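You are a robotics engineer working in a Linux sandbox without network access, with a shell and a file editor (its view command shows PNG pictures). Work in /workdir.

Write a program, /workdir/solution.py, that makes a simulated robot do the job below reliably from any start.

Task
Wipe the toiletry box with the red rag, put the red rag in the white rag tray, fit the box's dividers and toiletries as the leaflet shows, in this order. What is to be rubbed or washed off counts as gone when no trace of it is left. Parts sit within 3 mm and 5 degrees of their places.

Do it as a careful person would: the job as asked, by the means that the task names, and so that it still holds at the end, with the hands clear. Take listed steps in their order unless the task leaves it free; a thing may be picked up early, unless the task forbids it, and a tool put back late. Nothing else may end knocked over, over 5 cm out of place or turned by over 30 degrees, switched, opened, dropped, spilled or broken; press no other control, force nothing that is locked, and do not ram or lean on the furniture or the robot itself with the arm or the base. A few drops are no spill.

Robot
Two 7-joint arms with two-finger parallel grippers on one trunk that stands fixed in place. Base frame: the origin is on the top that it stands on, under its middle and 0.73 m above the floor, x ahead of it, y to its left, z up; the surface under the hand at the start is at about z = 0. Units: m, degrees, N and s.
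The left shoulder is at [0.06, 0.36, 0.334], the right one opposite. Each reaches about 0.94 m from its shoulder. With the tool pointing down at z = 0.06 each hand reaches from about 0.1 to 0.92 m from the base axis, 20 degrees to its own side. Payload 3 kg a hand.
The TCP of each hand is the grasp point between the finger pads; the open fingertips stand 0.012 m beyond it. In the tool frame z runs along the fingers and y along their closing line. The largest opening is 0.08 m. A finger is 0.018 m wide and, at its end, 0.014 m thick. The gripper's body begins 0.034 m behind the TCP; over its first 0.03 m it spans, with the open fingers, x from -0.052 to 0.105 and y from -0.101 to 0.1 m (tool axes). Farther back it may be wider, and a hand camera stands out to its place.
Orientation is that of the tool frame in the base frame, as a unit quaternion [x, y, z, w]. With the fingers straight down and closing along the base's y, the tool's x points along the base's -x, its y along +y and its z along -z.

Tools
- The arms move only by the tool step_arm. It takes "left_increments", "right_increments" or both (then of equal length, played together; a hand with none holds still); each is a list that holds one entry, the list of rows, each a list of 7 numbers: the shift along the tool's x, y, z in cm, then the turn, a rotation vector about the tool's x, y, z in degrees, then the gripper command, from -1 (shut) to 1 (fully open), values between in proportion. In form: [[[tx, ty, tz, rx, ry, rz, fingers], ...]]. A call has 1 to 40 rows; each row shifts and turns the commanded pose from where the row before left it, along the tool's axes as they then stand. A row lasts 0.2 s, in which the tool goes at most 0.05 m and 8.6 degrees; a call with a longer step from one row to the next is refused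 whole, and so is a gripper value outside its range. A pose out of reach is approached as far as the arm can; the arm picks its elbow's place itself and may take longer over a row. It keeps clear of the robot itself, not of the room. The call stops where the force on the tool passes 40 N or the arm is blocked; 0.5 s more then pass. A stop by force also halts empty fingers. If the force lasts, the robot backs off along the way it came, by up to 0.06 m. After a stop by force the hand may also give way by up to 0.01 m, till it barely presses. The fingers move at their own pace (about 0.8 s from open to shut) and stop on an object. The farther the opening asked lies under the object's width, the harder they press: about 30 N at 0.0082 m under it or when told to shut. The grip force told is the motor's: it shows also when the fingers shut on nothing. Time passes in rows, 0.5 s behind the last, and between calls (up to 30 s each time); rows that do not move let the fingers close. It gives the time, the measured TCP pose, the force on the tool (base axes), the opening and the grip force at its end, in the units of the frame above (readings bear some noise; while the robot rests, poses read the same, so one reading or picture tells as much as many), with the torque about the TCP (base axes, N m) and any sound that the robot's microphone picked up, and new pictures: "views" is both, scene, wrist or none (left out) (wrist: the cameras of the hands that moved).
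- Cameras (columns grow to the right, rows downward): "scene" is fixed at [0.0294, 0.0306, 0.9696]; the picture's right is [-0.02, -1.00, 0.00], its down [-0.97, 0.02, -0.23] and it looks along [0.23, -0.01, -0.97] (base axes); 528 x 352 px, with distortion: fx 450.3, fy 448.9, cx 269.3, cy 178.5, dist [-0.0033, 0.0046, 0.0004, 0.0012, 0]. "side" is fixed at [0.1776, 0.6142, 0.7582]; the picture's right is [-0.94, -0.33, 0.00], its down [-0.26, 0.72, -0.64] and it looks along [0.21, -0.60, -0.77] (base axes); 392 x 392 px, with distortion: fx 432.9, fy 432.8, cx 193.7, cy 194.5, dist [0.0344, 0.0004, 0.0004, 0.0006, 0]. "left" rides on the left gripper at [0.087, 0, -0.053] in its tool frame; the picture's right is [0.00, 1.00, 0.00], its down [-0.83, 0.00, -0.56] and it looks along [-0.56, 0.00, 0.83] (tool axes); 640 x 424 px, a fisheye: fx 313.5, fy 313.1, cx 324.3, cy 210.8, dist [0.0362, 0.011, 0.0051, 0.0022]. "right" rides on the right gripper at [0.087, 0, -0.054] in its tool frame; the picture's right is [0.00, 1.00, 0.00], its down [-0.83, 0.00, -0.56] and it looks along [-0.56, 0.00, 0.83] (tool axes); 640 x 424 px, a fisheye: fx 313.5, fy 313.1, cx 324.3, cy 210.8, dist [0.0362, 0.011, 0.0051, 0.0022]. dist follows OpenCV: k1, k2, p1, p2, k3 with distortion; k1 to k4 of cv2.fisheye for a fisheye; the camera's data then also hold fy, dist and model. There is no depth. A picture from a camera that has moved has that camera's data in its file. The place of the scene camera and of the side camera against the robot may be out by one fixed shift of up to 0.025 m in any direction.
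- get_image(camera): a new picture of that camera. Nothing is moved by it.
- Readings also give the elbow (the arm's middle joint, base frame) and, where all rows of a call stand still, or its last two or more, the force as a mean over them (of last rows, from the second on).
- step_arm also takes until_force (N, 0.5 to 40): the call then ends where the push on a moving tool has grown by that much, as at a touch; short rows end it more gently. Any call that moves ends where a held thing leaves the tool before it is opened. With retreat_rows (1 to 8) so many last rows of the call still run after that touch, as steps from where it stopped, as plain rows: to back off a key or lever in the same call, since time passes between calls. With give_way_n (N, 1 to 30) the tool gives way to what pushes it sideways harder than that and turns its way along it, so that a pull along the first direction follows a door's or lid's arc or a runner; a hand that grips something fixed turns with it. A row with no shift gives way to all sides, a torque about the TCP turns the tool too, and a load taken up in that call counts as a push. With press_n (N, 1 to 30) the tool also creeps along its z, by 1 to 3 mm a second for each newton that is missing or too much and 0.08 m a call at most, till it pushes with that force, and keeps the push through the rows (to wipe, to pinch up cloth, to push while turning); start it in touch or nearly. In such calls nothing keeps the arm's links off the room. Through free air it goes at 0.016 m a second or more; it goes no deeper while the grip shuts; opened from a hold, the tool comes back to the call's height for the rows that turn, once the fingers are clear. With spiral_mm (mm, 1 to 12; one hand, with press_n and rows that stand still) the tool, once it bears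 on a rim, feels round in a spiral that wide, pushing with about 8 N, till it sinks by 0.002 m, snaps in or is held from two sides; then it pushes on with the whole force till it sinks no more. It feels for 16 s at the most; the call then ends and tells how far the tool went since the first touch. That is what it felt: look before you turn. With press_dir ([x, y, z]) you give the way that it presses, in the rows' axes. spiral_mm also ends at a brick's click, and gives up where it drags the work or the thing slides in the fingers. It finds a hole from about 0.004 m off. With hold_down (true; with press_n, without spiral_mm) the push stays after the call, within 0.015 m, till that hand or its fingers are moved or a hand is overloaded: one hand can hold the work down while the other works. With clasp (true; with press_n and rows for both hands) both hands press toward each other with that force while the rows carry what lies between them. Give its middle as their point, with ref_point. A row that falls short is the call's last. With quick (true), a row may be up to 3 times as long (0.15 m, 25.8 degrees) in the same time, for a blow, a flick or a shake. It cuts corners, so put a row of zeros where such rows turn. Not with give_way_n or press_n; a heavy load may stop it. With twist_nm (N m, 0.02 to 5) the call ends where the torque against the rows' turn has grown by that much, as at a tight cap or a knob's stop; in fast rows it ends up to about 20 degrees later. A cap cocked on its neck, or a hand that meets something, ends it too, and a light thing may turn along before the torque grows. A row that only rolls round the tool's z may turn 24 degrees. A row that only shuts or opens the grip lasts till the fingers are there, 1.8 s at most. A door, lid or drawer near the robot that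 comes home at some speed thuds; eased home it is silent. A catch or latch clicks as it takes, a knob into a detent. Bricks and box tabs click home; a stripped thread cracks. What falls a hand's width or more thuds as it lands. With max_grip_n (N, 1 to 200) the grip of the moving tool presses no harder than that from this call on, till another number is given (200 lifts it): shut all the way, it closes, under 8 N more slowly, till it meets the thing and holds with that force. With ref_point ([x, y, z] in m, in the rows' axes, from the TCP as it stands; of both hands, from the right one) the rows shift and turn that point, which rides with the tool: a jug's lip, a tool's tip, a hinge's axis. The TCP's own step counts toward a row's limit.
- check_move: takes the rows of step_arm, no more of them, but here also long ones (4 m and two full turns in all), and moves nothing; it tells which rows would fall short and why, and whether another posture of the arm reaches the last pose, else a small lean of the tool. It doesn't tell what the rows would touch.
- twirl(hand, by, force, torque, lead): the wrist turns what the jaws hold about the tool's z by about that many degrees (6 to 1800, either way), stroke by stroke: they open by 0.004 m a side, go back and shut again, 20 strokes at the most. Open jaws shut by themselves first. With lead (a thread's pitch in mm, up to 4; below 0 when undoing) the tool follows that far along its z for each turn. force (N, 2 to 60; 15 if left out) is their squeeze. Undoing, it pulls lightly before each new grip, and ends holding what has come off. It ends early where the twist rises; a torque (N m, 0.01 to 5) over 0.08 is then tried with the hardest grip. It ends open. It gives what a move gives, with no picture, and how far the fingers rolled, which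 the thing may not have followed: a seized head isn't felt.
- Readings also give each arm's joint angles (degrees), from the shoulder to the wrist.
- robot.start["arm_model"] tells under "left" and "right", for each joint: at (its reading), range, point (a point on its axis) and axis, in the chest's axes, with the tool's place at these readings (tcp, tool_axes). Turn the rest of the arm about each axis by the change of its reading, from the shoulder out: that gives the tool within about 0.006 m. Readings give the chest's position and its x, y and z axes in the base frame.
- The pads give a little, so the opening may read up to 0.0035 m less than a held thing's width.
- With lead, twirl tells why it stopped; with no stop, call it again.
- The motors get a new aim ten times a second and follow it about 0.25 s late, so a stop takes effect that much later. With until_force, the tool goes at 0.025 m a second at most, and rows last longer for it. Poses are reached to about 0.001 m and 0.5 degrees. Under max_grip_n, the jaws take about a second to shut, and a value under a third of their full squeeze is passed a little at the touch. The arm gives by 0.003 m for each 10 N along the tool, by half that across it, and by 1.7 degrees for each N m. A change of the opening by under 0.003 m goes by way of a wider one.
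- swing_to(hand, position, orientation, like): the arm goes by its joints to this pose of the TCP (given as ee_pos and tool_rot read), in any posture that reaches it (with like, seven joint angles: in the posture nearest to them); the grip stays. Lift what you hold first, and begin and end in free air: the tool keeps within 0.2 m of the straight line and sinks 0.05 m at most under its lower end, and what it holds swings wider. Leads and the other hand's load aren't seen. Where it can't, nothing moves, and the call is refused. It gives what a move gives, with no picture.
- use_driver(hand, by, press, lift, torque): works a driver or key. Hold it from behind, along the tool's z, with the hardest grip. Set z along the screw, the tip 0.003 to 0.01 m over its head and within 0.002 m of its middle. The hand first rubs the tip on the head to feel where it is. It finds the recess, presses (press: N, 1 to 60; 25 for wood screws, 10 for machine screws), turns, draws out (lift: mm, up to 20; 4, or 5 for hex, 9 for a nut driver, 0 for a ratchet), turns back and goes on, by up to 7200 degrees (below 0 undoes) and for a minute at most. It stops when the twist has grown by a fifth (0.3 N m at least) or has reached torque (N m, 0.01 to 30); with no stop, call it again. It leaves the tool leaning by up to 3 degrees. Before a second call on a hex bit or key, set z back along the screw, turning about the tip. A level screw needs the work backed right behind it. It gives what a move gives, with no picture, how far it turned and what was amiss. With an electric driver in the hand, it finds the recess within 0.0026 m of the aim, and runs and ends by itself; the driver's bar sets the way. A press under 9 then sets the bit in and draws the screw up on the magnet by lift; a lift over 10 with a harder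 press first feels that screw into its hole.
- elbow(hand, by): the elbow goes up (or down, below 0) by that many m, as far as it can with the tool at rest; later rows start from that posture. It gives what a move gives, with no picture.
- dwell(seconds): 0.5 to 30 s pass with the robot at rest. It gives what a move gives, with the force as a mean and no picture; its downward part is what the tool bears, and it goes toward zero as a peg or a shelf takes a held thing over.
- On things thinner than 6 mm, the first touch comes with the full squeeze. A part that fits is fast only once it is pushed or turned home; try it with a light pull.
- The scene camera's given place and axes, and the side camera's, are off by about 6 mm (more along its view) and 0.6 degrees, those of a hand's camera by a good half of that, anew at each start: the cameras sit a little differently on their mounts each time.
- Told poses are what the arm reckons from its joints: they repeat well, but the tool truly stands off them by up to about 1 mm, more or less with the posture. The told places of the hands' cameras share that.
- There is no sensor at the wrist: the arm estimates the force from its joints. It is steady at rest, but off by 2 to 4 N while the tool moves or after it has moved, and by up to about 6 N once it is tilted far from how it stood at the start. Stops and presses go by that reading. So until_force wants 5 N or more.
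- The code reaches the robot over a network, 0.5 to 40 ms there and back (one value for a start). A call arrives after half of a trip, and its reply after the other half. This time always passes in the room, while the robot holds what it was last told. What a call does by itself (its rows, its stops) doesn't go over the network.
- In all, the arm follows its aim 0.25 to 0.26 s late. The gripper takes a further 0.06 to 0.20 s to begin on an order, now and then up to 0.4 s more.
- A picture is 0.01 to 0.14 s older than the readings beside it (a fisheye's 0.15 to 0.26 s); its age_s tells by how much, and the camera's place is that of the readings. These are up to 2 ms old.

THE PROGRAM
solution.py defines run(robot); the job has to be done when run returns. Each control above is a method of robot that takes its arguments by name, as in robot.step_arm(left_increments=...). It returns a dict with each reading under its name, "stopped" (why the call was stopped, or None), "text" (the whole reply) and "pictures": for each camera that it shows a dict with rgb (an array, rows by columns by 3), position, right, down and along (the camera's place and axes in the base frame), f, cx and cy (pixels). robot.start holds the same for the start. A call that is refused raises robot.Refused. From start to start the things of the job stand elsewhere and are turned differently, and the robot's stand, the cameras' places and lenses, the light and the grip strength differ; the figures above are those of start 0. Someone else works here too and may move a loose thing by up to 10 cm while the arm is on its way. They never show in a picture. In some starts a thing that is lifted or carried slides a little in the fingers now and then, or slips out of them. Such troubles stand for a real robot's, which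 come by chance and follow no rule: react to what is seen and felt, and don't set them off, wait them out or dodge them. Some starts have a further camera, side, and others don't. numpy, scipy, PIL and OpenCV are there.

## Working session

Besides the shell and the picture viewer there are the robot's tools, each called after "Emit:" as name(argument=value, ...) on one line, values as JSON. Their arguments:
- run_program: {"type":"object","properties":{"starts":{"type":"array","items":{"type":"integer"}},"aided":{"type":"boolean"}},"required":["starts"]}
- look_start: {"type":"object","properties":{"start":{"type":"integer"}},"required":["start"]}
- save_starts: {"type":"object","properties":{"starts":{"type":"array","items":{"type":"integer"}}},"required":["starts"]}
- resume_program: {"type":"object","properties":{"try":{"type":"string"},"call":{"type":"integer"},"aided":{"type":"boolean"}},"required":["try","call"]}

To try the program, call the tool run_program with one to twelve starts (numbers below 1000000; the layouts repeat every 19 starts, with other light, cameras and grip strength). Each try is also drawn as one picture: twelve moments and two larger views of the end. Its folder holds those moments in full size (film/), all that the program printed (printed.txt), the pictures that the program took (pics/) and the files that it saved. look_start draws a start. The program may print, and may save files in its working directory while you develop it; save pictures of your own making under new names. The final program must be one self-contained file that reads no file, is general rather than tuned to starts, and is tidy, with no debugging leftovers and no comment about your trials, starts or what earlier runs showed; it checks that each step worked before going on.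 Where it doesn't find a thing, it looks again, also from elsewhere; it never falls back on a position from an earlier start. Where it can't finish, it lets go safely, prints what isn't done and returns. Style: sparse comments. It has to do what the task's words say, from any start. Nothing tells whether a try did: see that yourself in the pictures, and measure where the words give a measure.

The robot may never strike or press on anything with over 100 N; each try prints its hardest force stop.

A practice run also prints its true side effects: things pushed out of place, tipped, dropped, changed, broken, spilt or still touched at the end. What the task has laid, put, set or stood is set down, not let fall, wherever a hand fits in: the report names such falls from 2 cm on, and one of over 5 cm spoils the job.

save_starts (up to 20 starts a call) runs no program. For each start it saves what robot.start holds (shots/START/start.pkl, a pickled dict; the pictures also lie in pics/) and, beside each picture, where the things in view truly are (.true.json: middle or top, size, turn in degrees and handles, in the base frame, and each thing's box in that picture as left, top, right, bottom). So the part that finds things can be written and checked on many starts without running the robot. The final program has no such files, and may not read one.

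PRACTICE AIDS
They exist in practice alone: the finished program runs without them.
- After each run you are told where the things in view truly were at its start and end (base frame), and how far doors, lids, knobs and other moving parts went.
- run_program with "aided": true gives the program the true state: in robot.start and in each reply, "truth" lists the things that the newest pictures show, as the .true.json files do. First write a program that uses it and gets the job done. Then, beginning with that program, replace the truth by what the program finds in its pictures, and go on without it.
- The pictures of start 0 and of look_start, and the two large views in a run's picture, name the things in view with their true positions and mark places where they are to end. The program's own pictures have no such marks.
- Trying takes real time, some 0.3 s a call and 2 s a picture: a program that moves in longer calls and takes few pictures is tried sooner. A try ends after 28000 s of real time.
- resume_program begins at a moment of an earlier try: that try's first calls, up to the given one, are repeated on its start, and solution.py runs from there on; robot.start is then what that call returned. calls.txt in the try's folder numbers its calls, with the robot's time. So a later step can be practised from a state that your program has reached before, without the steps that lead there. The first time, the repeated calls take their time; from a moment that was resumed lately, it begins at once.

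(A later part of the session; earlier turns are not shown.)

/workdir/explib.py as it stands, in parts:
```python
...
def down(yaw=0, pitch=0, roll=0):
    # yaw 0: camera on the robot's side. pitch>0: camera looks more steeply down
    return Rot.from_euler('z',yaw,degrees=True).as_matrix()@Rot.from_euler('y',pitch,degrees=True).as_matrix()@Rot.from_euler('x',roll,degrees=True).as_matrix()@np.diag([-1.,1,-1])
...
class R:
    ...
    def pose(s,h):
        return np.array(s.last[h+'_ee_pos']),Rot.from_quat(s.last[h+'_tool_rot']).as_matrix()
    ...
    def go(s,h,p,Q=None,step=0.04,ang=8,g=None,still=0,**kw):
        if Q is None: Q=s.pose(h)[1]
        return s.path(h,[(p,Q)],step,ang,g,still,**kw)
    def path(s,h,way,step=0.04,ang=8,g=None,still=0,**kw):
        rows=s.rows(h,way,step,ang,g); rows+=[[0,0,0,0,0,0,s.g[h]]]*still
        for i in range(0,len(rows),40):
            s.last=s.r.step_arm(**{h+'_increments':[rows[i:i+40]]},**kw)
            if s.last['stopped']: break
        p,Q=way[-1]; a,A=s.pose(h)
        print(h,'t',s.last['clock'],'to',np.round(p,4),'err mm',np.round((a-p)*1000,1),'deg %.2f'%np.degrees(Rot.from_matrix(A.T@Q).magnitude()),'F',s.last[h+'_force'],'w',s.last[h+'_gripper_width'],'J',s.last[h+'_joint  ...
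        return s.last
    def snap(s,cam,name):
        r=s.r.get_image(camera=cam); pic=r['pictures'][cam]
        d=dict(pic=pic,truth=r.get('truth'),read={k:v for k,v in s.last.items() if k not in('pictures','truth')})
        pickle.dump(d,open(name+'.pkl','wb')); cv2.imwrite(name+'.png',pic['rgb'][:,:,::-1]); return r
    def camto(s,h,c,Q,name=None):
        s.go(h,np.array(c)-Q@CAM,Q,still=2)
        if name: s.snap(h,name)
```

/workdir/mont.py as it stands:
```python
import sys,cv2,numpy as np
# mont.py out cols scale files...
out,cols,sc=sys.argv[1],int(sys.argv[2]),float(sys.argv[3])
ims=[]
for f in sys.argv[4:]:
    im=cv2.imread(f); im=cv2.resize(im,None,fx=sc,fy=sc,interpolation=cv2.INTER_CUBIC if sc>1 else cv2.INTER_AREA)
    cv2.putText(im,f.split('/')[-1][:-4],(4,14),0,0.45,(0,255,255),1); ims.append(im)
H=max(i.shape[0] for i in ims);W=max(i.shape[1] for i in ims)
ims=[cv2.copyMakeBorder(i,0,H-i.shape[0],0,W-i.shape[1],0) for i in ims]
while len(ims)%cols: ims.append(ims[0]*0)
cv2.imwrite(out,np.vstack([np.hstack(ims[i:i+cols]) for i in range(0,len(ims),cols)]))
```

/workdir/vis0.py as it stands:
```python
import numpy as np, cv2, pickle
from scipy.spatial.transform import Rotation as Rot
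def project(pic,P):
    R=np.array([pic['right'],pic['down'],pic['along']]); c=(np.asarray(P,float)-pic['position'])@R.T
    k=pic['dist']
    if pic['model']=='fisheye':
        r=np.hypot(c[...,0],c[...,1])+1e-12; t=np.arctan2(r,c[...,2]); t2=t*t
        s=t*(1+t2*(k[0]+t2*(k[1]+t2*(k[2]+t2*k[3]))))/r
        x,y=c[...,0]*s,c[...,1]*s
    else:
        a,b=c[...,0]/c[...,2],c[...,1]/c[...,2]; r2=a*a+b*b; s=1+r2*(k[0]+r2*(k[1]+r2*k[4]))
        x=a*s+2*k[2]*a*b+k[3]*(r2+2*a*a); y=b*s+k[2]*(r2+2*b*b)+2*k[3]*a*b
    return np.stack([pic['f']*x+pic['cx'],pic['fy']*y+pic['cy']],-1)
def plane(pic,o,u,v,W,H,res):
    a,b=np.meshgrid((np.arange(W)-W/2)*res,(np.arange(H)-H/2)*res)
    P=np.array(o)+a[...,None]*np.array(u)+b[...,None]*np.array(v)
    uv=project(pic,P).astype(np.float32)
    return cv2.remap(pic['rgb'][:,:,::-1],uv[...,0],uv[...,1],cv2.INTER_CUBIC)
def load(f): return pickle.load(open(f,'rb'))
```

View /workdir/v/m.png

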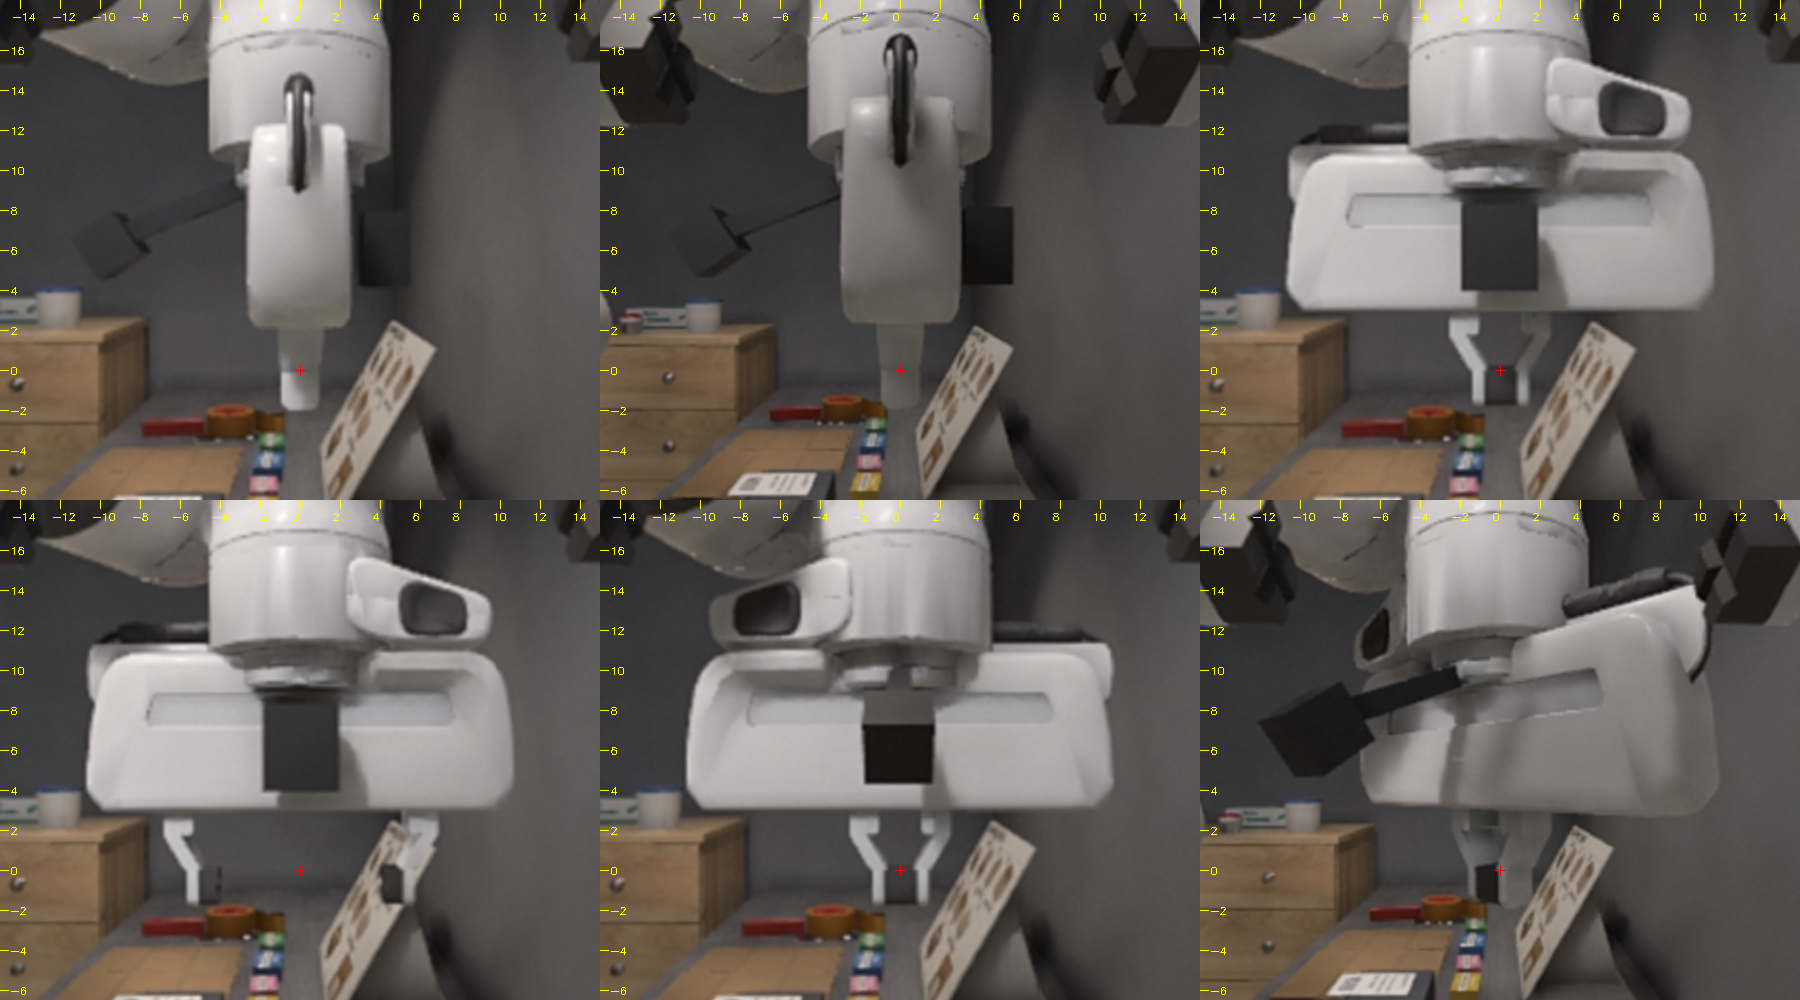

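```bash
cd /workdir; cat > ex5_body.py <<'EOF'
B=np.array([0.2325,0.0045,0]); psi=8
RB=Rot.from_euler('z',psi,degrees=True).as_matrix()
def bx(x,y,z): return B+RB@np.array([x,y,z])
def lookbox(r,name):
    p,Q=r.pose('left')
    r.go('left',[p[0],p[1],0.18],Q,step=0.03)
    r.go('left',[0.36,0.22,0.2],down(-82,10))
    r.camto('right',bx(0,-0.02,0.27),down(98,30),name)
    r.go('right',[0.4,-0.3,0.3],down(60))
def stroke(r,pts,Q,f,step=0.01):
    r.path('left',[(bx(0,0,0.16),Q),(bx(0,0,0.05),Q)],step=0.03)
    r.go('left',bx(0,0,0.01),Q,until_force=6)
    z=r.pose('left')[0][2]
    r.path('left',[(bx(x,y,z),Q) for x,y in pts],step=step,press_n=f)
    print(r.last['text'].split('right_ee')[0])
def run(robot):
    r=R(robot)
    Q=down(-25,22)
    r.go('left',[0.262,0.262,0.08],Q,g=0.6)
    r.go('left',[0.262,0.262,0.035],Q)
    r.go('left',[0.262,0.262,0.005],Q,until_force=6)
    r.last=robot.step_arm(left_increments=[[[0,0,0,0,0,0,-1]]*7],press_n=4,press_dir=list(Q.T@[0,0,-1])); r.g['left']=-1
    r.go('left',[0.28,0.24,0.16],Q,step=0.02)
    r.go('left',bx(0,0,0.16),down(-82,8),step=0.03,still=2)
    r.snap('left','a3'); t=r.snap('side','a3s'); print([x for x in t['truth'] if x['name']=='red rag'])
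    stroke(r,[(0.06,0)],down(-82,8),5)
    r.snap('left','a4'); t=r.snap('side','a4s'); print([x for x in t['truth'] if x['name'] in('red rag','toiletry box')])
    lookbox(r,'a5')
EOF
cat explib.py ex5_body.py > solution.py
```

```text
(no output)
```

Emit:
run_program(starts=[0], aided=true)

```text
start 0: the program ran to its end; ended at 28 s after 18 calls; force stops 0; side effects: red rag is still touched; picture: runs/007_start0/film.png
truly, at the start (base frame, m): red rag middle [0.255, 0.262, 0.016], its own corners [[0.189, 0.319, 0.001], [0.195, 0.27, 0.001], [0.317, 0.179, 0.001], [0.317, 0.321, 0.003]], 42% lying open; toiletry box middle [0.232, 0.005, 0.04], turned 8.0 degrees; white rag tray top [0.39, 0.295, 0.004], turned -91.0 degrees; short divider middle [0.285, -0.129, 0.03], turned -7.0 degrees; short divider middle [0.281, -0.169, 0.03], turned -7.0 degrees; long divider middle [0.276, -0.209, 0.03], turned -7.0 degrees; toner bottle middle [0.319, -0.285, 0.069], turned 85.0 degrees; lotion bottle middle [0.407, -0.053, 0.055], turned 87.0 degrees; balm pot middle [0.184, -0.281, 0.034], turned -88.0 degrees; toiletry leaflet middle [0.577, 0.017, 0.133], turned -90.0 degrees; ring peg middle [0.385, -0.37, 0.028], turned -90.0 degrees; ring peg middle [0.385, -0.41, 0.028], turned -90.0 degrees; tall side middle [0.24, -0.38, 0.081], turned 0.0 degrees; ring peg middle [0.385, -0.45, 0.028], turned -90.0 degrees; tall side middle [0.24, -0.42, 0.081], turned 0.0 degrees; divider holder middle [0.281, -0.169, 0.01], turned -7.0 degrees
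truly, at the end (base frame, m): red rag middle [0.366, 0.222, 0.176], its own corners [[0.402, 0.248, 0.151], [0.335, 0.25, 0.108], [0.38, 0.155, 0.13], [0.368, 0.206, 0.134]], 22% lying open; toiletry box middle [0.232, 0.005, 0.04], turned 8.0 degrees; white rag tray top [0.39, 0.295, 0.004], turned -91.0 degrees; short divider middle [0.285, -0.129, 0.03], turned -7.0 degrees; short divider middle [0.281, -0.169, 0.03], turned -7.0 degrees; long divider middle [0.276, -0.209, 0.03], turned -7.0 degrees; toner bottle middle [0.319, -0.285, 0.069], turned 85.0 degrees; lotion bottle middle [0.407, -0.053, 0.055], turned 87.0 degrees; balm pot middle [0.184, -0.281, 0.034], turned -88.0 degrees; white rag tray middle [0.39, 0.295, 0.013], turned -91.0 degrees; ring peg middle [0.385, -0.37, 0.028], turned -90.0 degrees; tall side middle [0.24, -0.38, 0.081], turned 0.0 degrees; ring peg middle [0.385, -0.41, 0.028], turned -90.0 degrees; tall side middle [0.24, -0.42, 0.081], turned 0.0 degrees; ring peg middle [0.385, -0.45, 0.028], turned -90.0 degrees; toiletry leaflet middle [0.577, 0.017, 0.133], turned -90.0 degrees
8 0.24 0.16] err mm [-0.2  0.3 -0.2] deg 0.36 F [-1.2, 1.3, -0.8] w 0.0035 J [19.1, -20.9, 9.9, 167.0, 5.5, 55.9, -1.1] 
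left t 13.8 to [0.2325 0.0045 0.16  ] err mm [-1.  -0.2  0.5] deg 0.29 F [-1.5, 0.8, 0.4] w 0.0035 J [38.8, -5.0, 26.5, 151.7, -0.1, 40.2, -17.1] 
[{'name': 'red rag', 'centre': [0.238, 0.007, 0.136], 'corners': [[0.208, 0.083, 0.125], [0.216, -0.059, 0.102], [0.269, -0.057, 0.131], [0.28, 0.064, 0.132]], 'top_z': 0.182, 'own_corners': [[0.272, 0.038, 0.106], [0.21, 0.053, 0.065], [0.248, -0.063, 0.087], [0.256, -0.014, 0.092]], 'lies_open': 0.25}]
left t 15.4 to [0.2325 0.0045 0.05  ] err mm [ 0.5  0.1 -0.2] deg 0.40 F [-1.0, -0.2, 1.5] w 0.0035 J [40.5, 16.2, 20.4, 150.1, -22.5, 23.7, -0.1] 
left t 17.4 to [0.2325 0.0045 0.01  ] err mm [ 1.1 -0.4 11.7] deg 0.07 F [-0.9, 1.3, 8.3] w 0.0035 J [42.9, 21.7, 16.7, 148.2, -27.2, 20.6, 3.3] stopped in row 1 (left hand): the force on the tool changed by as much as was asked; the commanded pose now lies on the row's line, as far along as the tool got
left t 19.1 to [0.2919 0.0129 0.0217] err mm [-0.7  0.   0.1] deg 0.17 F [-4.1, 0.2, 4.6] w 0.0035 J [37.6, 23.2, 15.3, 144.7, -27.0, 22.3, -4.0] 
clock: 19.1
left_ee_pos: [0.2912, 0.0129, 0.0218]
left_tool_rot: [0.654, 0.753, 0.046, -0.054]
left_force: [-4.1, 0.2, 4.6]
left_moment: [-0.22, -0.39, 0.16]
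left_gripper_width: 0.0035
left_finger_force: 29.4
left_joint angles: [37.6, 23.2, 15.3, 144.7, -27.0, 22.3, -4.0]
left_elbow: [0.2029, 0.222, 0.593]

[{'name': 'red rag', 'centre': [0.292, 0.015, 0.019], 'corners': [[0.254, 0.07, 0.027], [0.271, -0.045, 0.029], [0.324, -0.042, 0.021], [0.324, 0.078, 0.021]], 'top_z': 0.046, 'own_corners': [[0.31, 0.049, 0.008], [0.276, 0.049, 0.015], [0.286, -0.051, 0.014], [0.289, -0.02, 0.007]], 'lies_open': 0.22}, {'name': 'toiletry box', 'centre': [0.232, 0.005, 0.04], 'size': [0.23, 0.15, 0.08], 'yaw': 8.0, 'tilt': 0, 'foot_top_z': [0.0, 0.08]}]
left t 20.9 to [0.2912 0.0129 0.18  ] err mm [-0.6  0.7 -1.4] deg 0.11 F [-0.5, 1.2, -0.5] w 0.0035 J [31.1, -4.2, 26.5, 147.3, -2.1, 44.1, -22.9] 
left t 22.7 to [0.36 0.22 0.2 ] err mm [0.8 0.  0.2] deg 0.32 F [-1.2, 0.0, 0.7] w 0.0035 J [19.4, -22.6, 9.3, 162.8, -6.2, 45.2, -49.6] 
right t 25.4 to [0.2285 0.0331 0.1806] err mm [ 47.9 -59.7  26.8] deg 20.76 F [0.9, 0.9, 2.4] w 0.08 J [29.3, -2.6, 32.2, 139.0, -10.5, 66.0, -9.8] 
right t 28.3 to [ 0.4 -0.3  0.3] err mm [-0.2  0.5 -0.7] deg 0.25 F [0.5, 1.7, 0.8] w 0.08 J [13.3, -34.6, -3.1, 156.7, -2.2, 58.1, -47.9]
```

```bash
cd /workdir; D=$(ls -d runs/* | tail -1); echo $D; cat $D/printed.txt | cut -c1-250; python3 mont.py v/m.png 3 1 $D/a*.png; tail -1 $D/calls.txt
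```

```text
runs/007_start0
left t 2.8 to [0.262 0.262 0.08 ] err mm [ 0.5  0.  -0.4] deg 0.20 F [-1.2, 0.8, -0.7] w 0.064 J [18.2, -6.2, 8.2, 172.2, 2.2, 35.9, -1.0] 
left t 3.7 to [0.262 0.262 0.035] err mm [ 0.1  0.3 -0.3] deg 0.20 F [-1.3, 0.3, 0.7] w 0.064 J [17.3, 6.6, 7.5, 170.4, -1.8, 25.2, 1.9] 
left t 5.3 to [0.262 0.262 0.005] err mm [ 1.8 -0.2 11.5] deg 0.32 F [0.0, 0.7, 5.1] w 0.064 J [17.6, 11.9, 6.3, 169.1, -3.8, 21.0, 3.1] stopped in row 1 (left hand): the force on the tool changed by as much as was asked; the commanded pose now lies 
left t 11.1 to [0.28 0.24 0.16] err mm [-0.2  0.3 -0.2] deg 0.36 F [-1.2, 1.3, -0.8] w 0.0035 J [19.1, -20.9, 9.9, 167.0, 5.5, 55.9, -1.1] 
left t 13.8 to [0.2325 0.0045 0.16  ] err mm [-1.  -0.2  0.5] deg 0.29 F [-1.5, 0.8, 0.4] w 0.0035 J [38.8, -5.0, 26.5, 151.7, -0.1, 40.2, -17.1] 
[{'name': 'red rag', 'centre': [0.238, 0.007, 0.136], 'corners': [[0.208, 0.083, 0.125], [0.216, -0.059, 0.102], [0.269, -0.057, 0.131], [0.28, 0.064, 0.132]], 'top_z': 0.182, 'own_corners': [[0.272, 0.038, 0.106], [0.21, 0.053, 0.065], [0.248, -0.06
left t 15.4 to [0.2325 0.0045 0.05  ] err mm [ 0.5  0.1 -0.2] deg 0.40 F [-1.0, -0.2, 1.5] w 0.0035 J [40.5, 16.2, 20.4, 150.1, -22.5, 23.7, -0.1] 
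left t 17.4 to [0.2325 0.0045 0.01  ] err mm [ 1.1 -0.4 11.7] deg 0.07 F [-0.9, 1.3, 8.3] w 0.0035 J [42.9, 21.7, 16.7, 148.2, -27.2, 20.6, 3.3] stopped in row 1 (left hand): the force on the tool changed by as much as was asked; the commanded pose n
left t 19.1 to [0.2919 0.0129 0.0217] err mm [-0.7  0.   0.1] deg 0.17 F [-4.1, 0.2, 4.6] w 0.0035 J [37.6, 23.2, 15.3, 144.7, -27.0, 22.3, -4.0] 
clock: 19.1
left_ee_pos: [0.2912, 0.0129, 0.0218]
left_tool_rot: [0.654, 0.753, 0.046, -0.054]
left_force: [-4.1, 0.2, 4.6]
left_moment: [-0.22, -0.39, 0.16]
left_gripper_width: 0.0035
left_finger_force: 29.4
left_joint angles: [37.6, 23.2, 15.3, 144.7, -27.0, 22.3, -4.0]
left_elbow: [0.2029, 0.222, 0.593]

[{'name': 'red rag', 'centre': [0.292, 0.015, 0.019], 'corners': [[0.254, 0.07, 0.027], [0.271, -0.045, 0.029], [0.324, -0.042, 0.021], [0.324, 0.078, 0.021]], 'top_z': 0.046, 'own_corners': [[0.31, 0.049, 0.008], [0.276, 0.049, 0.015], [0.286, -0.05
left t 20.9 to [0.2912 0.0129 0.18  ] err mm [-0.6  0.7 -1.4] deg 0.11 F [-0.5, 1.2, -0.5] w 0.0035 J [31.1, -4.2, 26.5, 147.3, -2.1, 44.1, -22.9] 
left t 22.7 to [0.36 0.22 0.2 ] err mm [0.8 0.  0.2] deg 0.32 F [-1.2, 0.0, 0.7] w 0.0035 J [19.4, -22.6, 9.3, 162.8, -6.2, 45.2, -49.6] 
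right t 25.4 to [0.2285 0.0331 0.1806] err mm [ 47.9 -59.7  26.8] deg 20.76 F [0.9, 0.9, 2.4] w 0.08 J [29.3, -2.6, 32.2, 139.0, -10.5, 66.0, -9.8] 
right t 28.3 to [ 0.4 -0.3  0.3] err mm [-0.2  0.5 -0.7] deg 0.25 F [0.5, 1.7, 0.8] w 0.08 J [13.3, -34.6, -3.1, 156.7, -2.2, 58.1, -47.9] 
18 28.3 s step_arm
```

View /workdir/v/m.png

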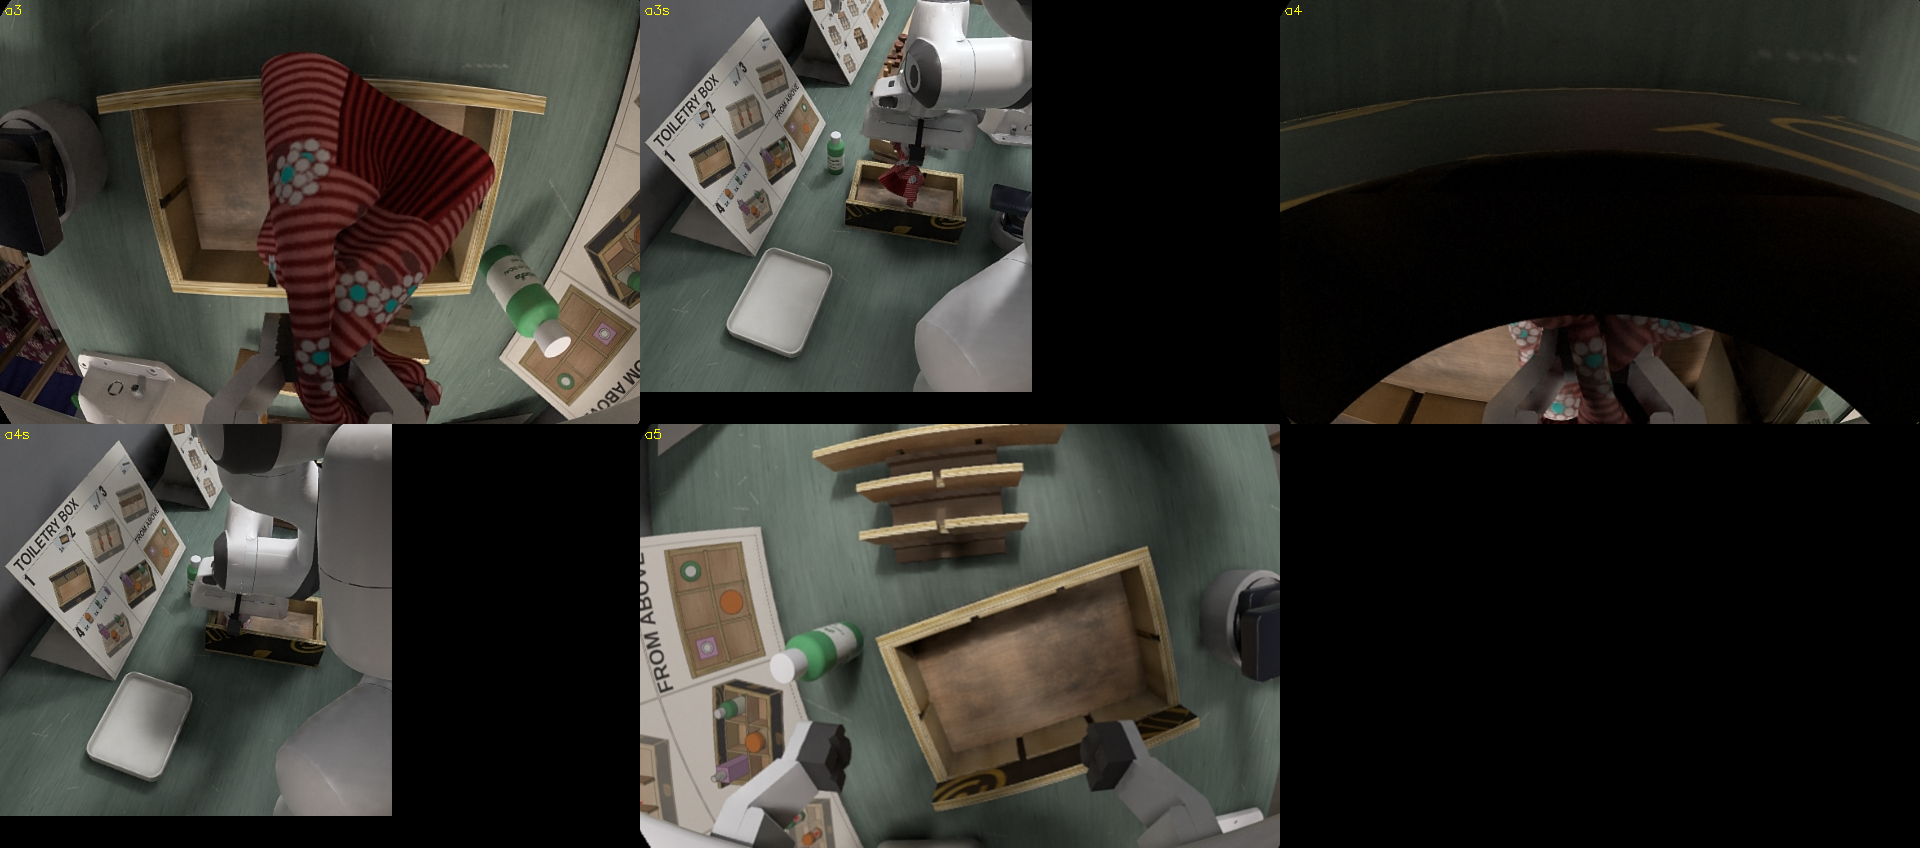

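```bash
cd /workdir; cat > vis1.py <<'EOF'
import numpy as np, cv2, pickle
from scipy.spatial.transform import Rotation as Rot
from scipy.optimize import least_squares
from vis0 import load
def rz(a): c,s=np.cos(a),np.sin(a); return np.array([[c,-s,0],[s,c,0],[0,0,1]])
class Shot:
    def __init__(s,pic,hand):
        s.pic=pic; s.hand=hand; s.rgb=pic['rgb']
        s.grey=cv2.GaussianBlur(s.rgb.astype(np.float32)@np.float32([.45,.4,.15]),(0,0),0.6)
        s.p0=np.array(pic['position'],float); s.R0=Rot.from_matrix(np.array([pic['right'],pic['down'],pic['along']]).T).as_matrix()
        s.set(np.zeros(6))
    def set(s,m,d=np.zeros(6)):
        s.p=s.p0+s.R0@m[:3]+d[:3]; s.R=Rot.from_rotvec(d[3:]).as_matrix()@s.R0@Rot.from_rotvec(m[3:]).as_matrix()
    def project(s,P):
        pic=s.pic;k=pic['dist'];c=(P-s.p)@s.R
        r=np.hypot(c[...,0],c[...,1])+1e-12; t=np.arctan2(r,c[...,2]); t2=t*t
        q=t*(1+t2*(k[0]+t2*(k[1]+t2*(k[2]+t2*k[3]))))/r
        return np.stack([pic['f']*c[...,0]*q+pic['cx'],pic['fy']*c[...,1]*q+pic['cy']],-1)
    def plane(s,o,u,v,W,H,res):
        a,b=np.meshgrid((np.arange(W)-W/2)*res,(np.arange(H)-H/2)*res)
        uv=s.project(np.array(o)+a[...,None]*np.array(u)+b[...,None]*np.array(v)).astype(np.float32)
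        return cv2.remap(s.rgb[:,:,::-1],uv[...,0],uv[...,1],cv2.INTER_CUBIC)
G0=dict(L=.115,W=.075,T=.009,Li=.103,Wi=.063,H=.053,HT=.08,F=.008,S=.0345,sw=.0033,bias=0)
def boxmodel(g):
    L,W,T,Li,Wi,H,HT,F,S,sw=[g[k] for k in 'L W T Li Wi H HT F S sw'.split()]
    E=[];X,Y,Z=np.eye(3)
    def e(a,b,br,n,tag,face=None): 
        t=(np.arange(n)+.5)/n
        for u in t: E.append((np.array(a)*(1-u)+np.array(b)*u,np.subtract(b,a)/np.linalg.norm(np.subtract(b,a)),br,tag,np.zeros(3) if face is None else face))
    e([-L,-W,H],[L,-W,H],Y,30,0); e([-L,W,HT],[L,W,HT],-Y,30,1); e([-L,W-T,HT],[L,W-T,HT],Y,30,1)
    xs=[(-Li+.003,-S-sw-.002),(-S+sw+.002,S-sw-.002),(S+sw+.002,Li-.003)]
    for a,b in xs:
        e([a,-Wi,H],[b,-Wi,H],-Y,8,2); e([a,W-T,H],[b,W-T,H],-Y,8,3)
        for s in(-1,1): e([a,s*Wi,F],[b,s*Wi,F],-s*Y,6,4)
    for s in(-1,1):
        e([s*L,-W,H],[s*L,W-T-.003,H],-s*X,20,0); e([s*L,W-T+.002,HT],[s*L,W-.002,HT],-s*X,2,1)
        for t in(-1,1):
            e([s*Li,t*(sw+.002),H],[s*Li,t*(Wi-.003),H],s*X,8,2); e([s*Li,t*(sw+.003),F],[s*Li,t*(Wi-.003),F],-s*X,6,4)
            e([s*Li,t*sw,F+.004],[s*Li,t*sw,H-.003],t*Y,6,5,t*Y)
            for u in(-1,1): e([t*S+u*sw,s*Wi,F+.004],[t*S+u*sw,s*Wi,H-.003],u*X,6,5,u*X)
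    sol=[([-L,-W,0],[L,-Wi,H]),([-L,Wi,0],[L,W,H]),([-L,W-T,0],[L,W,HT]),([-L,-W,0],[-Li,W,H]),([Li,-W,0],[L,W,H])]
    return [np.array(x) for x in zip(*E)]+[np.array(sol)]
def hidden(P,c,sol):
    d=c-P; d=np.where(abs(d)<1e-9,1e-9,d); lo=(sol[None,:,0]+2e-4-P[:,None])/d[:,None]; hi=(sol[None,:,1]-2e-4-P[:,None])/d[:,None]
    a=np.minimum(lo,hi).max(-1); b=np.maximum(lo,hi).min(-1)
    return ((a<b)&(b>0)&(a<1)).any(1)
def measure(sh,P,T,B,rng):
    u=sh.project(P); t=sh.project(P+T*1e-4)-u; t/=np.linalg.norm(t,axis=1)[:,None]; n=t[:,::-1]*[1,-1]
    n*=np.sign(((sh.project(P+B*1e-4)-u)*n).sum(1))[:,None]
    s=np.arange(-rng-1,rng+1.01,.25)
    q=(u[:,None,None]+n[:,None,None]*s[None,:,None,None]+t[:,None,None]*np.array([-1.5,0,1.5])[None,None,:,None]).astype(np.float32)
    pr=cv2.remap(sh.grey,q[...,0].reshape(len(P),-1),q[...,1].reshape(len(P),-1),cv2.INTER_CUBIC).reshape(len(P),-1,3).mean(-1)
    g=pr[:,4:]-pr[:,:-4]; s=s[2:-2]; k=(g*np.exp(-.5*(s/rng)**2))[:,1:-1].argmax(1)+1; i=np.arange(len(P))
    for _ in range(2): k=np.clip(k+(g[i,k+1]>g[i,k])-(g[i,k-1]>g[i,k]).astype(int),1,len(s)-2)
    a,b,c=g[i,k-1],g[i,k],g[i,k+1]; off=s[k]+.25*np.clip(.5*(a-c)/np.minimum(a-2*b+c,-1e-6),-1,1)
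    h,w=sh.grey.shape
    ok=(b>3)&(b>.06*pr[i,k+2])&(abs(off)<rng)&(u[:,0]>8)&(u[:,0]<w-8)&(u[:,1]>5)&(u[:,1]<h-5)
    return u+n*off[:,None],n,ok
EOF
cat > fitgeo.py <<'EOF'
from vis1 import *
D='runs/002_start0/'
names=[('e_box_top','left'),('e_box_top2','left'),('e_box_obl0','left'),('e_box_obl1','left'),('e_rag','left'),('e_div_top','right'),('e_box_obl2','right'),('e_div_obl','right')]
sh=[Shot(load(D+n+'.pkl')['pic'],h) for n,h in names]
g=dict(G0); pose=np.array([.232,.005,np.radians(8),0]); m={'left':np.zeros(6),'right':np.zeros(6)}; d=np.zeros((len(sh),6))
keys=['T','Li','Wi','H','F','S','sw','bias','W']
def apply(x,free):
    gg=dict(g)
    if free: gg.update({k:g[k]+x[16+6*len(sh)+i]*1e-3 for i,k in enumerate(keys)})
    for i,s in enumerate(sh): s.set(m[s.hand]+x[4:10]*1e-3 if s.hand=='left' else m[s.hand]+x[10:16]*1e-3, d[i]+x[16+6*i:22+6*i]*1e-3)
    return gg,pose+x[:4]*1e-3
for it,rng in enumerate([8,6,4,3,2,2,1.5,1.5]):
    free=it>=2
    x0=np.zeros(16+6*len(sh)+len(keys)); apply(x0,False)
    P,T,B,tag,face,sol=boxmodel(g); R=rz(pose[2]); t=np.array([pose[0],pose[1],pose[3]]); obs=[]
    for s in sh:
        c=(s.p-t)@R; vis=~hidden(P,c,sol)&(((c-P)*face).sum(1)>=-.004*np.abs(face).sum(1))
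        if it<2: vis&=tag<2
        u,n,ok=measure(s,P@R.T+t,T@R.T,B@R.T,rng); k=np.flatnonzero(ok&vis); obs.append((k,u[k],n[k]))
    def res(x):
        gg,p=apply(x,free); PW=(boxmodel(gg)[0] if (free and np.any(x[-len(keys):])) else P)@rz(p[2]).T+[p[0],p[1],p[3]]
        r=[(((s.project(PW[k])-u)*n).sum(1)-gg['bias']*100)/.3 for s,(k,u,n) in zip(sh,obs)]
        r=[np.sign(a)*np.sqrt(np.log1p(a*a)*2) for a in r]
        r+=[(m['left']*1e3+x[4:10])/[3.5,3.5,3.5,6,6,6],(m['right']*1e3+x[10:16])/[3.5,3.5,3.5,6,6,6],((d*1e3+x[16:16+6*len(sh)].reshape(-1,6))/[.4,.4,.4,1,1,1]).ravel(),[p[3]/.001],x[-len(keys):]*.01]
        return np.concatenate(r)
    x=least_squares(res,x0,max_nfev=8).x
    gg,pose2=apply(x,free); rr=res(x); g=gg; pose=pose2; m['left']=m['left']+x[4:10]*1e-3; m['right']=m['right']+x[10:16]*1e-3; d=d+x[16:16+6*len(sh)].reshape(-1,6)*1e-3
    print(it,np.round(pose*1e3,2),np.degrees(pose[2]),{k:round(v*1e3,2) for k,v in g.items()},np.median(abs(rr))*.3/1.41,[len(o[0]) for o in obs])
print({k:np.round(v*1e3,2) for k,v in m.items()}); print(np.round(d*1e3,2))
pickle.dump((m,pose,g),open('v/geo.pkl','wb'))
ims=[]
for s,(k,u,n) in zip(sh,obs):
    im=cv2.resize(s.rgb[:,:,::-1],None,fx=1.5,fy=1.5,interpolation=cv2.INTER_CUBIC); PW=boxmodel(g)[0]@rz(pose[2]).T+[pose[0],pose[1],pose[3]]; e=((s.project(PW[k])-u)*n).sum(1)
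    print([(int(t),round(float(np.median(e[tag[k]==t])),2),round(float(np.median(abs(e[tag[k]==t]))),2)) for t in np.unique(tag[k])])
    for a,b in zip(u,e): cv2.circle(im,tuple(np.int32((a+.5)*1.5)),1,(0,255,0) if abs(b)<.5 else (0,0,255),-1)
    ims.append(im)
cv2.imwrite('v/m.png',np.vstack([np.hstack([ims[1],ims[3]]),np.hstack([ims[5],ims[6]])]))
EOF
time python3 fitgeo.py
```

```text
0 [231.63   4.07 129.99  -3.44] 7.448144049146276 {'L': 115.0, 'W': 75.0, 'T': 9.0, 'Li': 103.0, 'Wi': 63.0, 'H': 53.0, 'HT': 80.0, 'F': 8.0, 'S': 34.5, 'sw': 3.3, 'bias': 0.0} 0.231555402351433 [130, 122, 130, 123, 99, 132, 134, 111]
1 [231.43   4.06 128.16  -3.41] 7.342974173859724 {'L': 115.0, 'W': 75.0, 'T': 9.0, 'Li': 103.0, 'Wi': 63.0, 'H': 53.0, 'HT': 80.0, 'F': 8.0, 'S': 34.5, 'sw': 3.3, 'bias': 0.0} 0.2196408458862272 [129, 116, 132, 127, 100, 132, 134, 110]
2 [230.89   5.09 134.37  -1.75] 7.69868201973004 {'L': 115.0, 'W': np.float64(74.96), 'T': np.float64(9.28), 'Li': np.float64(102.87), 'Wi': np.float64(63.05), 'H': np.float64(49.75), 'HT': 80.0, 'F': np.float64(5.86), 'S': np.float64(34.41), 'sw': np.float64(3.65), 'bias': np.float64(2.44)} 0.13640376427136752 [282, 263, 269, 237, 188, 271, 276, 224]
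3 [230.88   5.03 134.46  -1.85] 7.703888110773327 {'L': 115.0, 'W': np.float64(74.96), 'T': np.float64(9.3), 'Li': np.float64(102.85), 'Wi': np.float64(63.03), 'H': np.float64(49.77), 'HT': 80.0, 'F': np.float64(5.9), 'S': np.float64(34.4), 'sw': np.float64(3.64), 'bias': np.float64(2.34)} 0.13600791711500598 [282, 263, 264, 234, 188, 270, 275, 221]
4 [230.87   5.03 134.45  -1.84] 7.703429995252265 {'L': 115.0, 'W': np.float64(74.96), 'T': np.float64(9.3), 'Li': np.float64(102.85), 'Wi': np.float64(63.03), 'H': np.float64(49.77), 'HT': 80.0, 'F': np.float64(5.91), 'S': np.float64(34.41), 'sw': np.float64(3.64), 'bias': np.float64(2.31)} 0.13338861203018 [278, 262, 266, 234, 185, 270, 274, 222]
5 [230.87   5.03 134.44  -1.85] 7.703098453852068 {'L': 115.0, 'W': np.float64(74.96), 'T': np.float64(9.3), 'Li': np.float64(102.85), 'Wi': np.float64(63.03), 'H': np.float64(49.76), 'HT': 80.0, 'F': np.float64(5.9), 'S': np.float64(34.4), 'sw': np.float64(3.64), 'bias': np.float64(2.33)} 0.13563178117512648 [278, 262, 266, 234, 185, 270, 274, 221]
6 [230.89   5.02 134.43  -1.83] 7.702197750091147 {'L': 115.0, 'W': np.float64(74.96), 'T': np.float64(9.3), 'Li': np.float64(102.85), 'Wi': np.float64(63.03), 'H': np.float64(49.77), 'HT': 80.0, 'F': np.float64(5.9), 'S': np.float64(34.41), 'sw': np.float64(3.64), 'bias': np.float64(2.33)} 0.13153394148499573 [276, 261, 266, 234, 185, 270, 275, 218]
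7 [230.87   5.05 134.43  -1.82] 7.7023701631095065 {'L': 115.0, 'W': np.float64(74.96), 'T': np.float64(9.3), 'Li': np.float64(102.85), 'Wi': np.float64(63.03), 'H': np.float64(49.76), 'HT': 80.0, 'F': np.float64(5.89), 'S': np.float64(34.41), 'sw': np.float64(3.65), 'bias': np.float64(2.35)} 0.13502277681124097 [276, 260, 266, 234, 185, 270, 275, 218]
{'left': array([ 1.28, -2.22,  3.01,  6.45,  4.23, -1.34]), 'right': array([ 0.34,  0.38,  6.87, -3.28,  2.61,  3.99])}
[[-0.35 -0.02  0.05  2.06  0.21  0.29]
 [ 0.1   0.27 -0.06  0.35  1.11 -0.04]
 [-0.19 -0.1  -0.11  1.41 -0.82 -0.13]
 [ 0.32 -0.54 -0.17 -0.44  1.44 -0.89]
 [ 0.06 -0.37  0.42 -1.65 -0.09  0.58]
 [-0.39  0.24  0.07 -0.98  2.17 -0.65]
 [ 0.59 -0.57 -0.05  1.58 -0.45  0.68]
 [-0.15  1.09  0.13  0.91  1.16  0.35]]
[(0, 0.26, 0.26), (1, 0.22, 0.24), (2, 0.24, 0.24), (3, -0.19, 0.22), (4, 0.15, 0.15), (5, 0.13, 0.21)]
[(0, 0.26, 0.26), (1, 0.09, 0.14), (2, 0.28, 0.31), (3, -0.14, 0.2), (4, 0.21, 0.25), (5, 0.14, 0.21)]
[(0, 0.23, 0.29), (1, 0.12, 0.22), (2, 0.2, 0.25), (3, -0.33, 0.39), (4, 0.1, 0.14), (5, 0.09, 0.12)]
[(0, 0.34, 0.34), (1, 0.11, 0.22), (2, 0.33, 0.34), (4, 0.26, 0.26), (5, 0.12, 0.17)]
[(0, 0.25, 0.25), (1, 0.26, 0.26), (2, 0.24, 0.24), (4, 0.22, 0.22), (5, 0.27, 0.32)]
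[(0, 0.23, 0.23), (1, 0.3, 0.3), (2, 0.2, 0.21), (3, 0.25, 0.25), (4, 0.3, 0.3), (5, 0.36, 0.36)]
[(0, 0.34, 0.34), (1, 0.41, 0.42), (2, 0.3, 0.3), (3, 0.22, 0.22), (4, 0.24, 0.24), (5, 0.4, 0.48)]
[(0, 0.22, 0.22), (1, 0.31, 0.38), (2, 0.18, 0.21), (3, 0.42, 0.42), (4, 0.23, 0.23), (5, 0.23, 0.44)]
real	0m16.823s
user	0m20.260s
sys	0m0.209s
```

View /workdir/v/m.png

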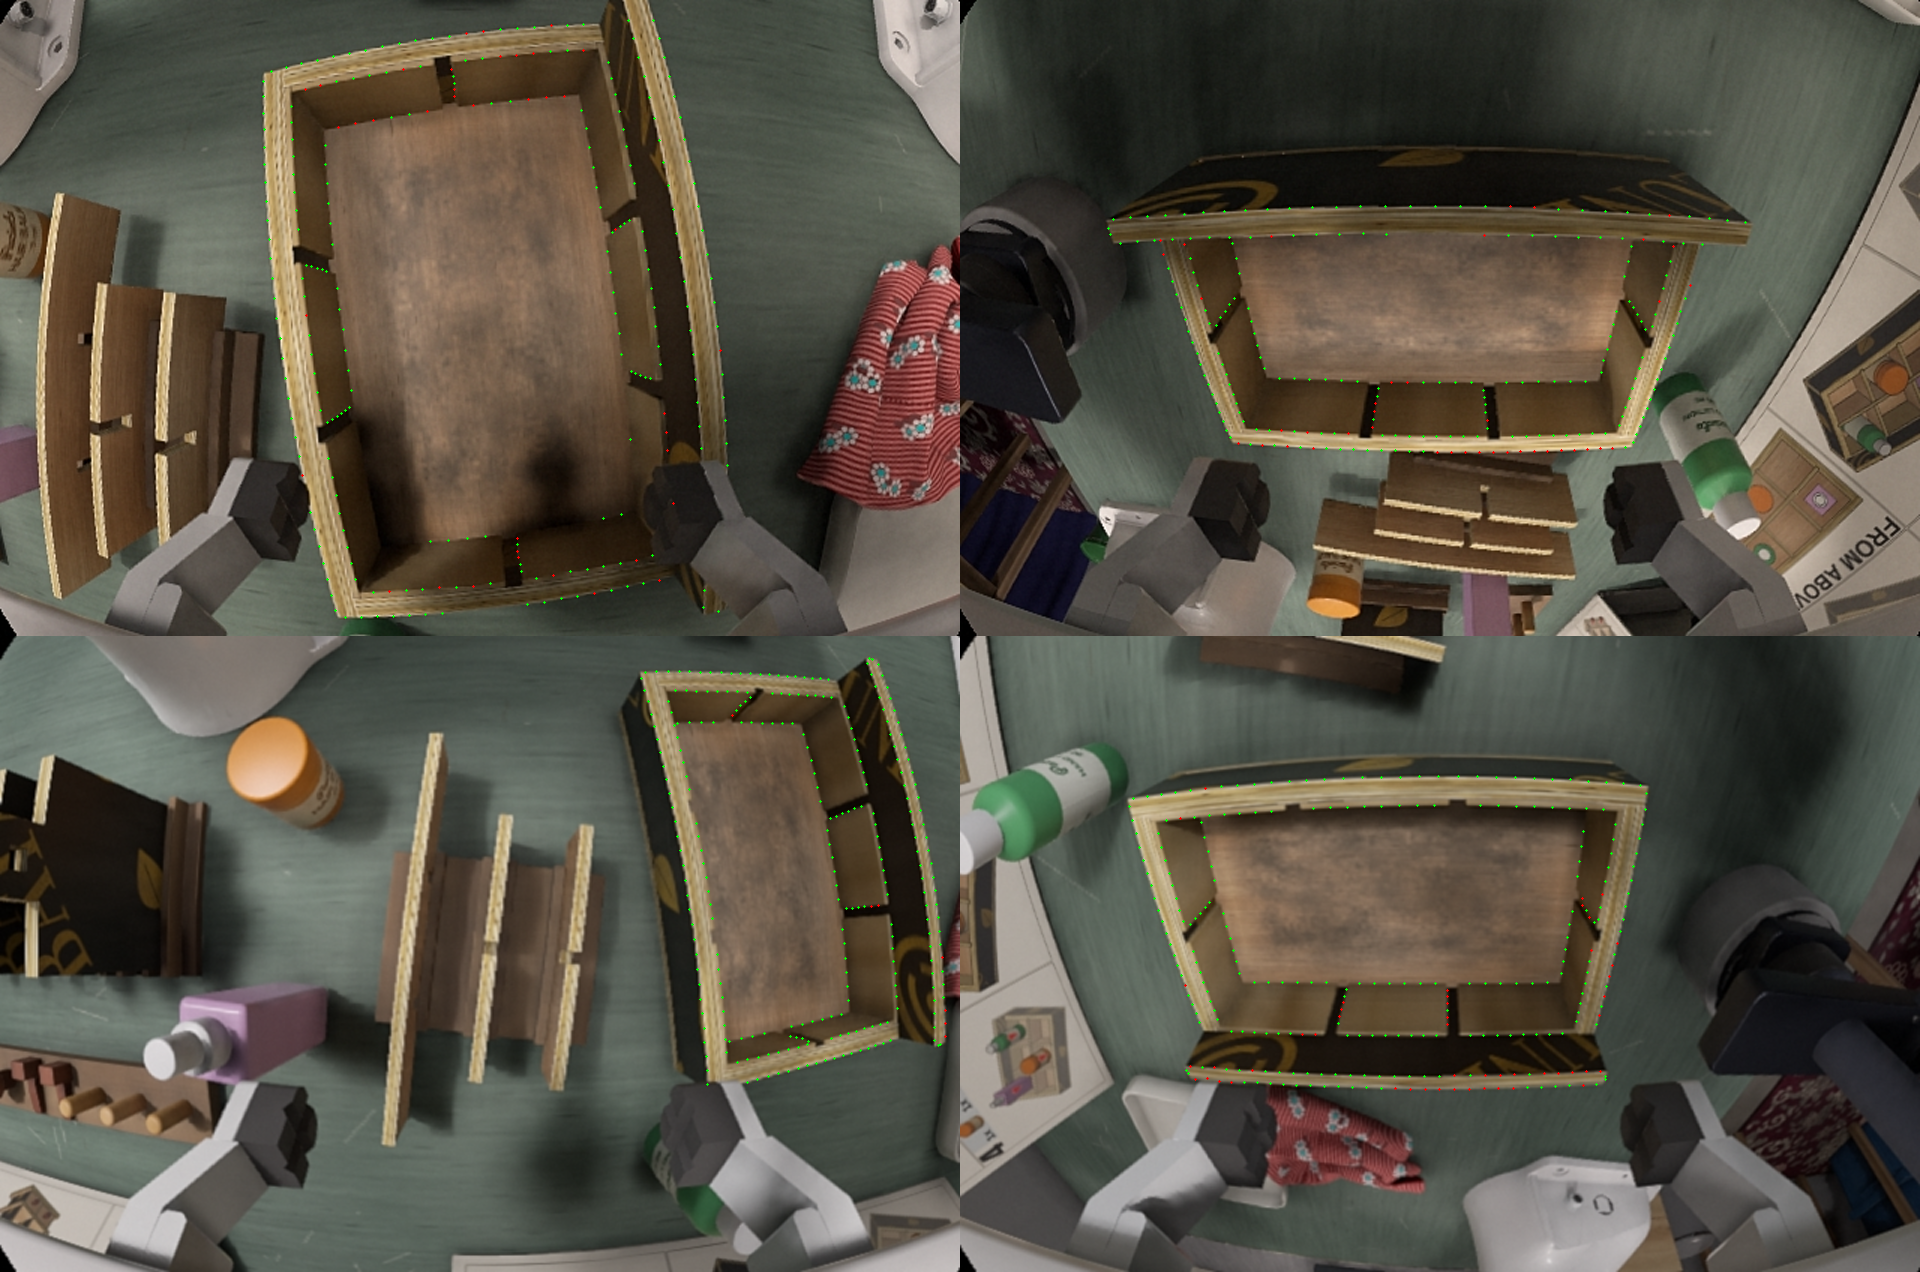

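```bash
cd /workdir; cat > floor.py <<'EOF'
from vis1 import *
import sys
m,pose,g=load('v/geo.pkl'); R=rz(pose[2])
ims=[]
for f in sys.argv[1:]:
    d=load(f); h='left' if np.linalg.norm(d['pic']['position']-d['read']['left_ee_pos'])<0.11 else 'right'
    s=Shot(d['pic'],h); s.set(m[h])
    im=s.plane([pose[0],pose[1],.006+pose[3]],R[:,0],-R[:,1],520,330,.0004)
    f=cv2.GaussianBlur(im.astype(np.float32),(0,0),2)+1; c=np.log(f[...,2]/f[...,0]); c0=np.median(c)
    cc=cv2.applyColorMap(np.clip((c-c0)*500+128,0,255).astype(np.uint8),cv2.COLORMAP_TURBO)
    for a in (im,cc):
        for k in range(-10,11,2): cv2.line(a,(260+k*25,0),(260+k*25,8),(255,255,255),1)
        for k in range(-6,7,2): cv2.line(a,(0,165+k*25),(8,165+k*25),(255,255,255),1)
    ims.append(np.vstack([np.clip(im*(140/np.median(im[...,2])),0,255).astype(np.uint8),cc]))
while len(ims)>3 and len(ims)%3: ims.append(ims[0]*0)
cv2.imwrite('v/m.png',np.vstack([np.hstack(ims[i:i+3]) for i in range(0,len(ims),3)]))
EOF
python3 floor.py runs/002_start0/e_box_top.pkl runs/002_start0/e_box_obl2.pkl runs/007_start0/a5.pkl
```

```text
(no output)
```

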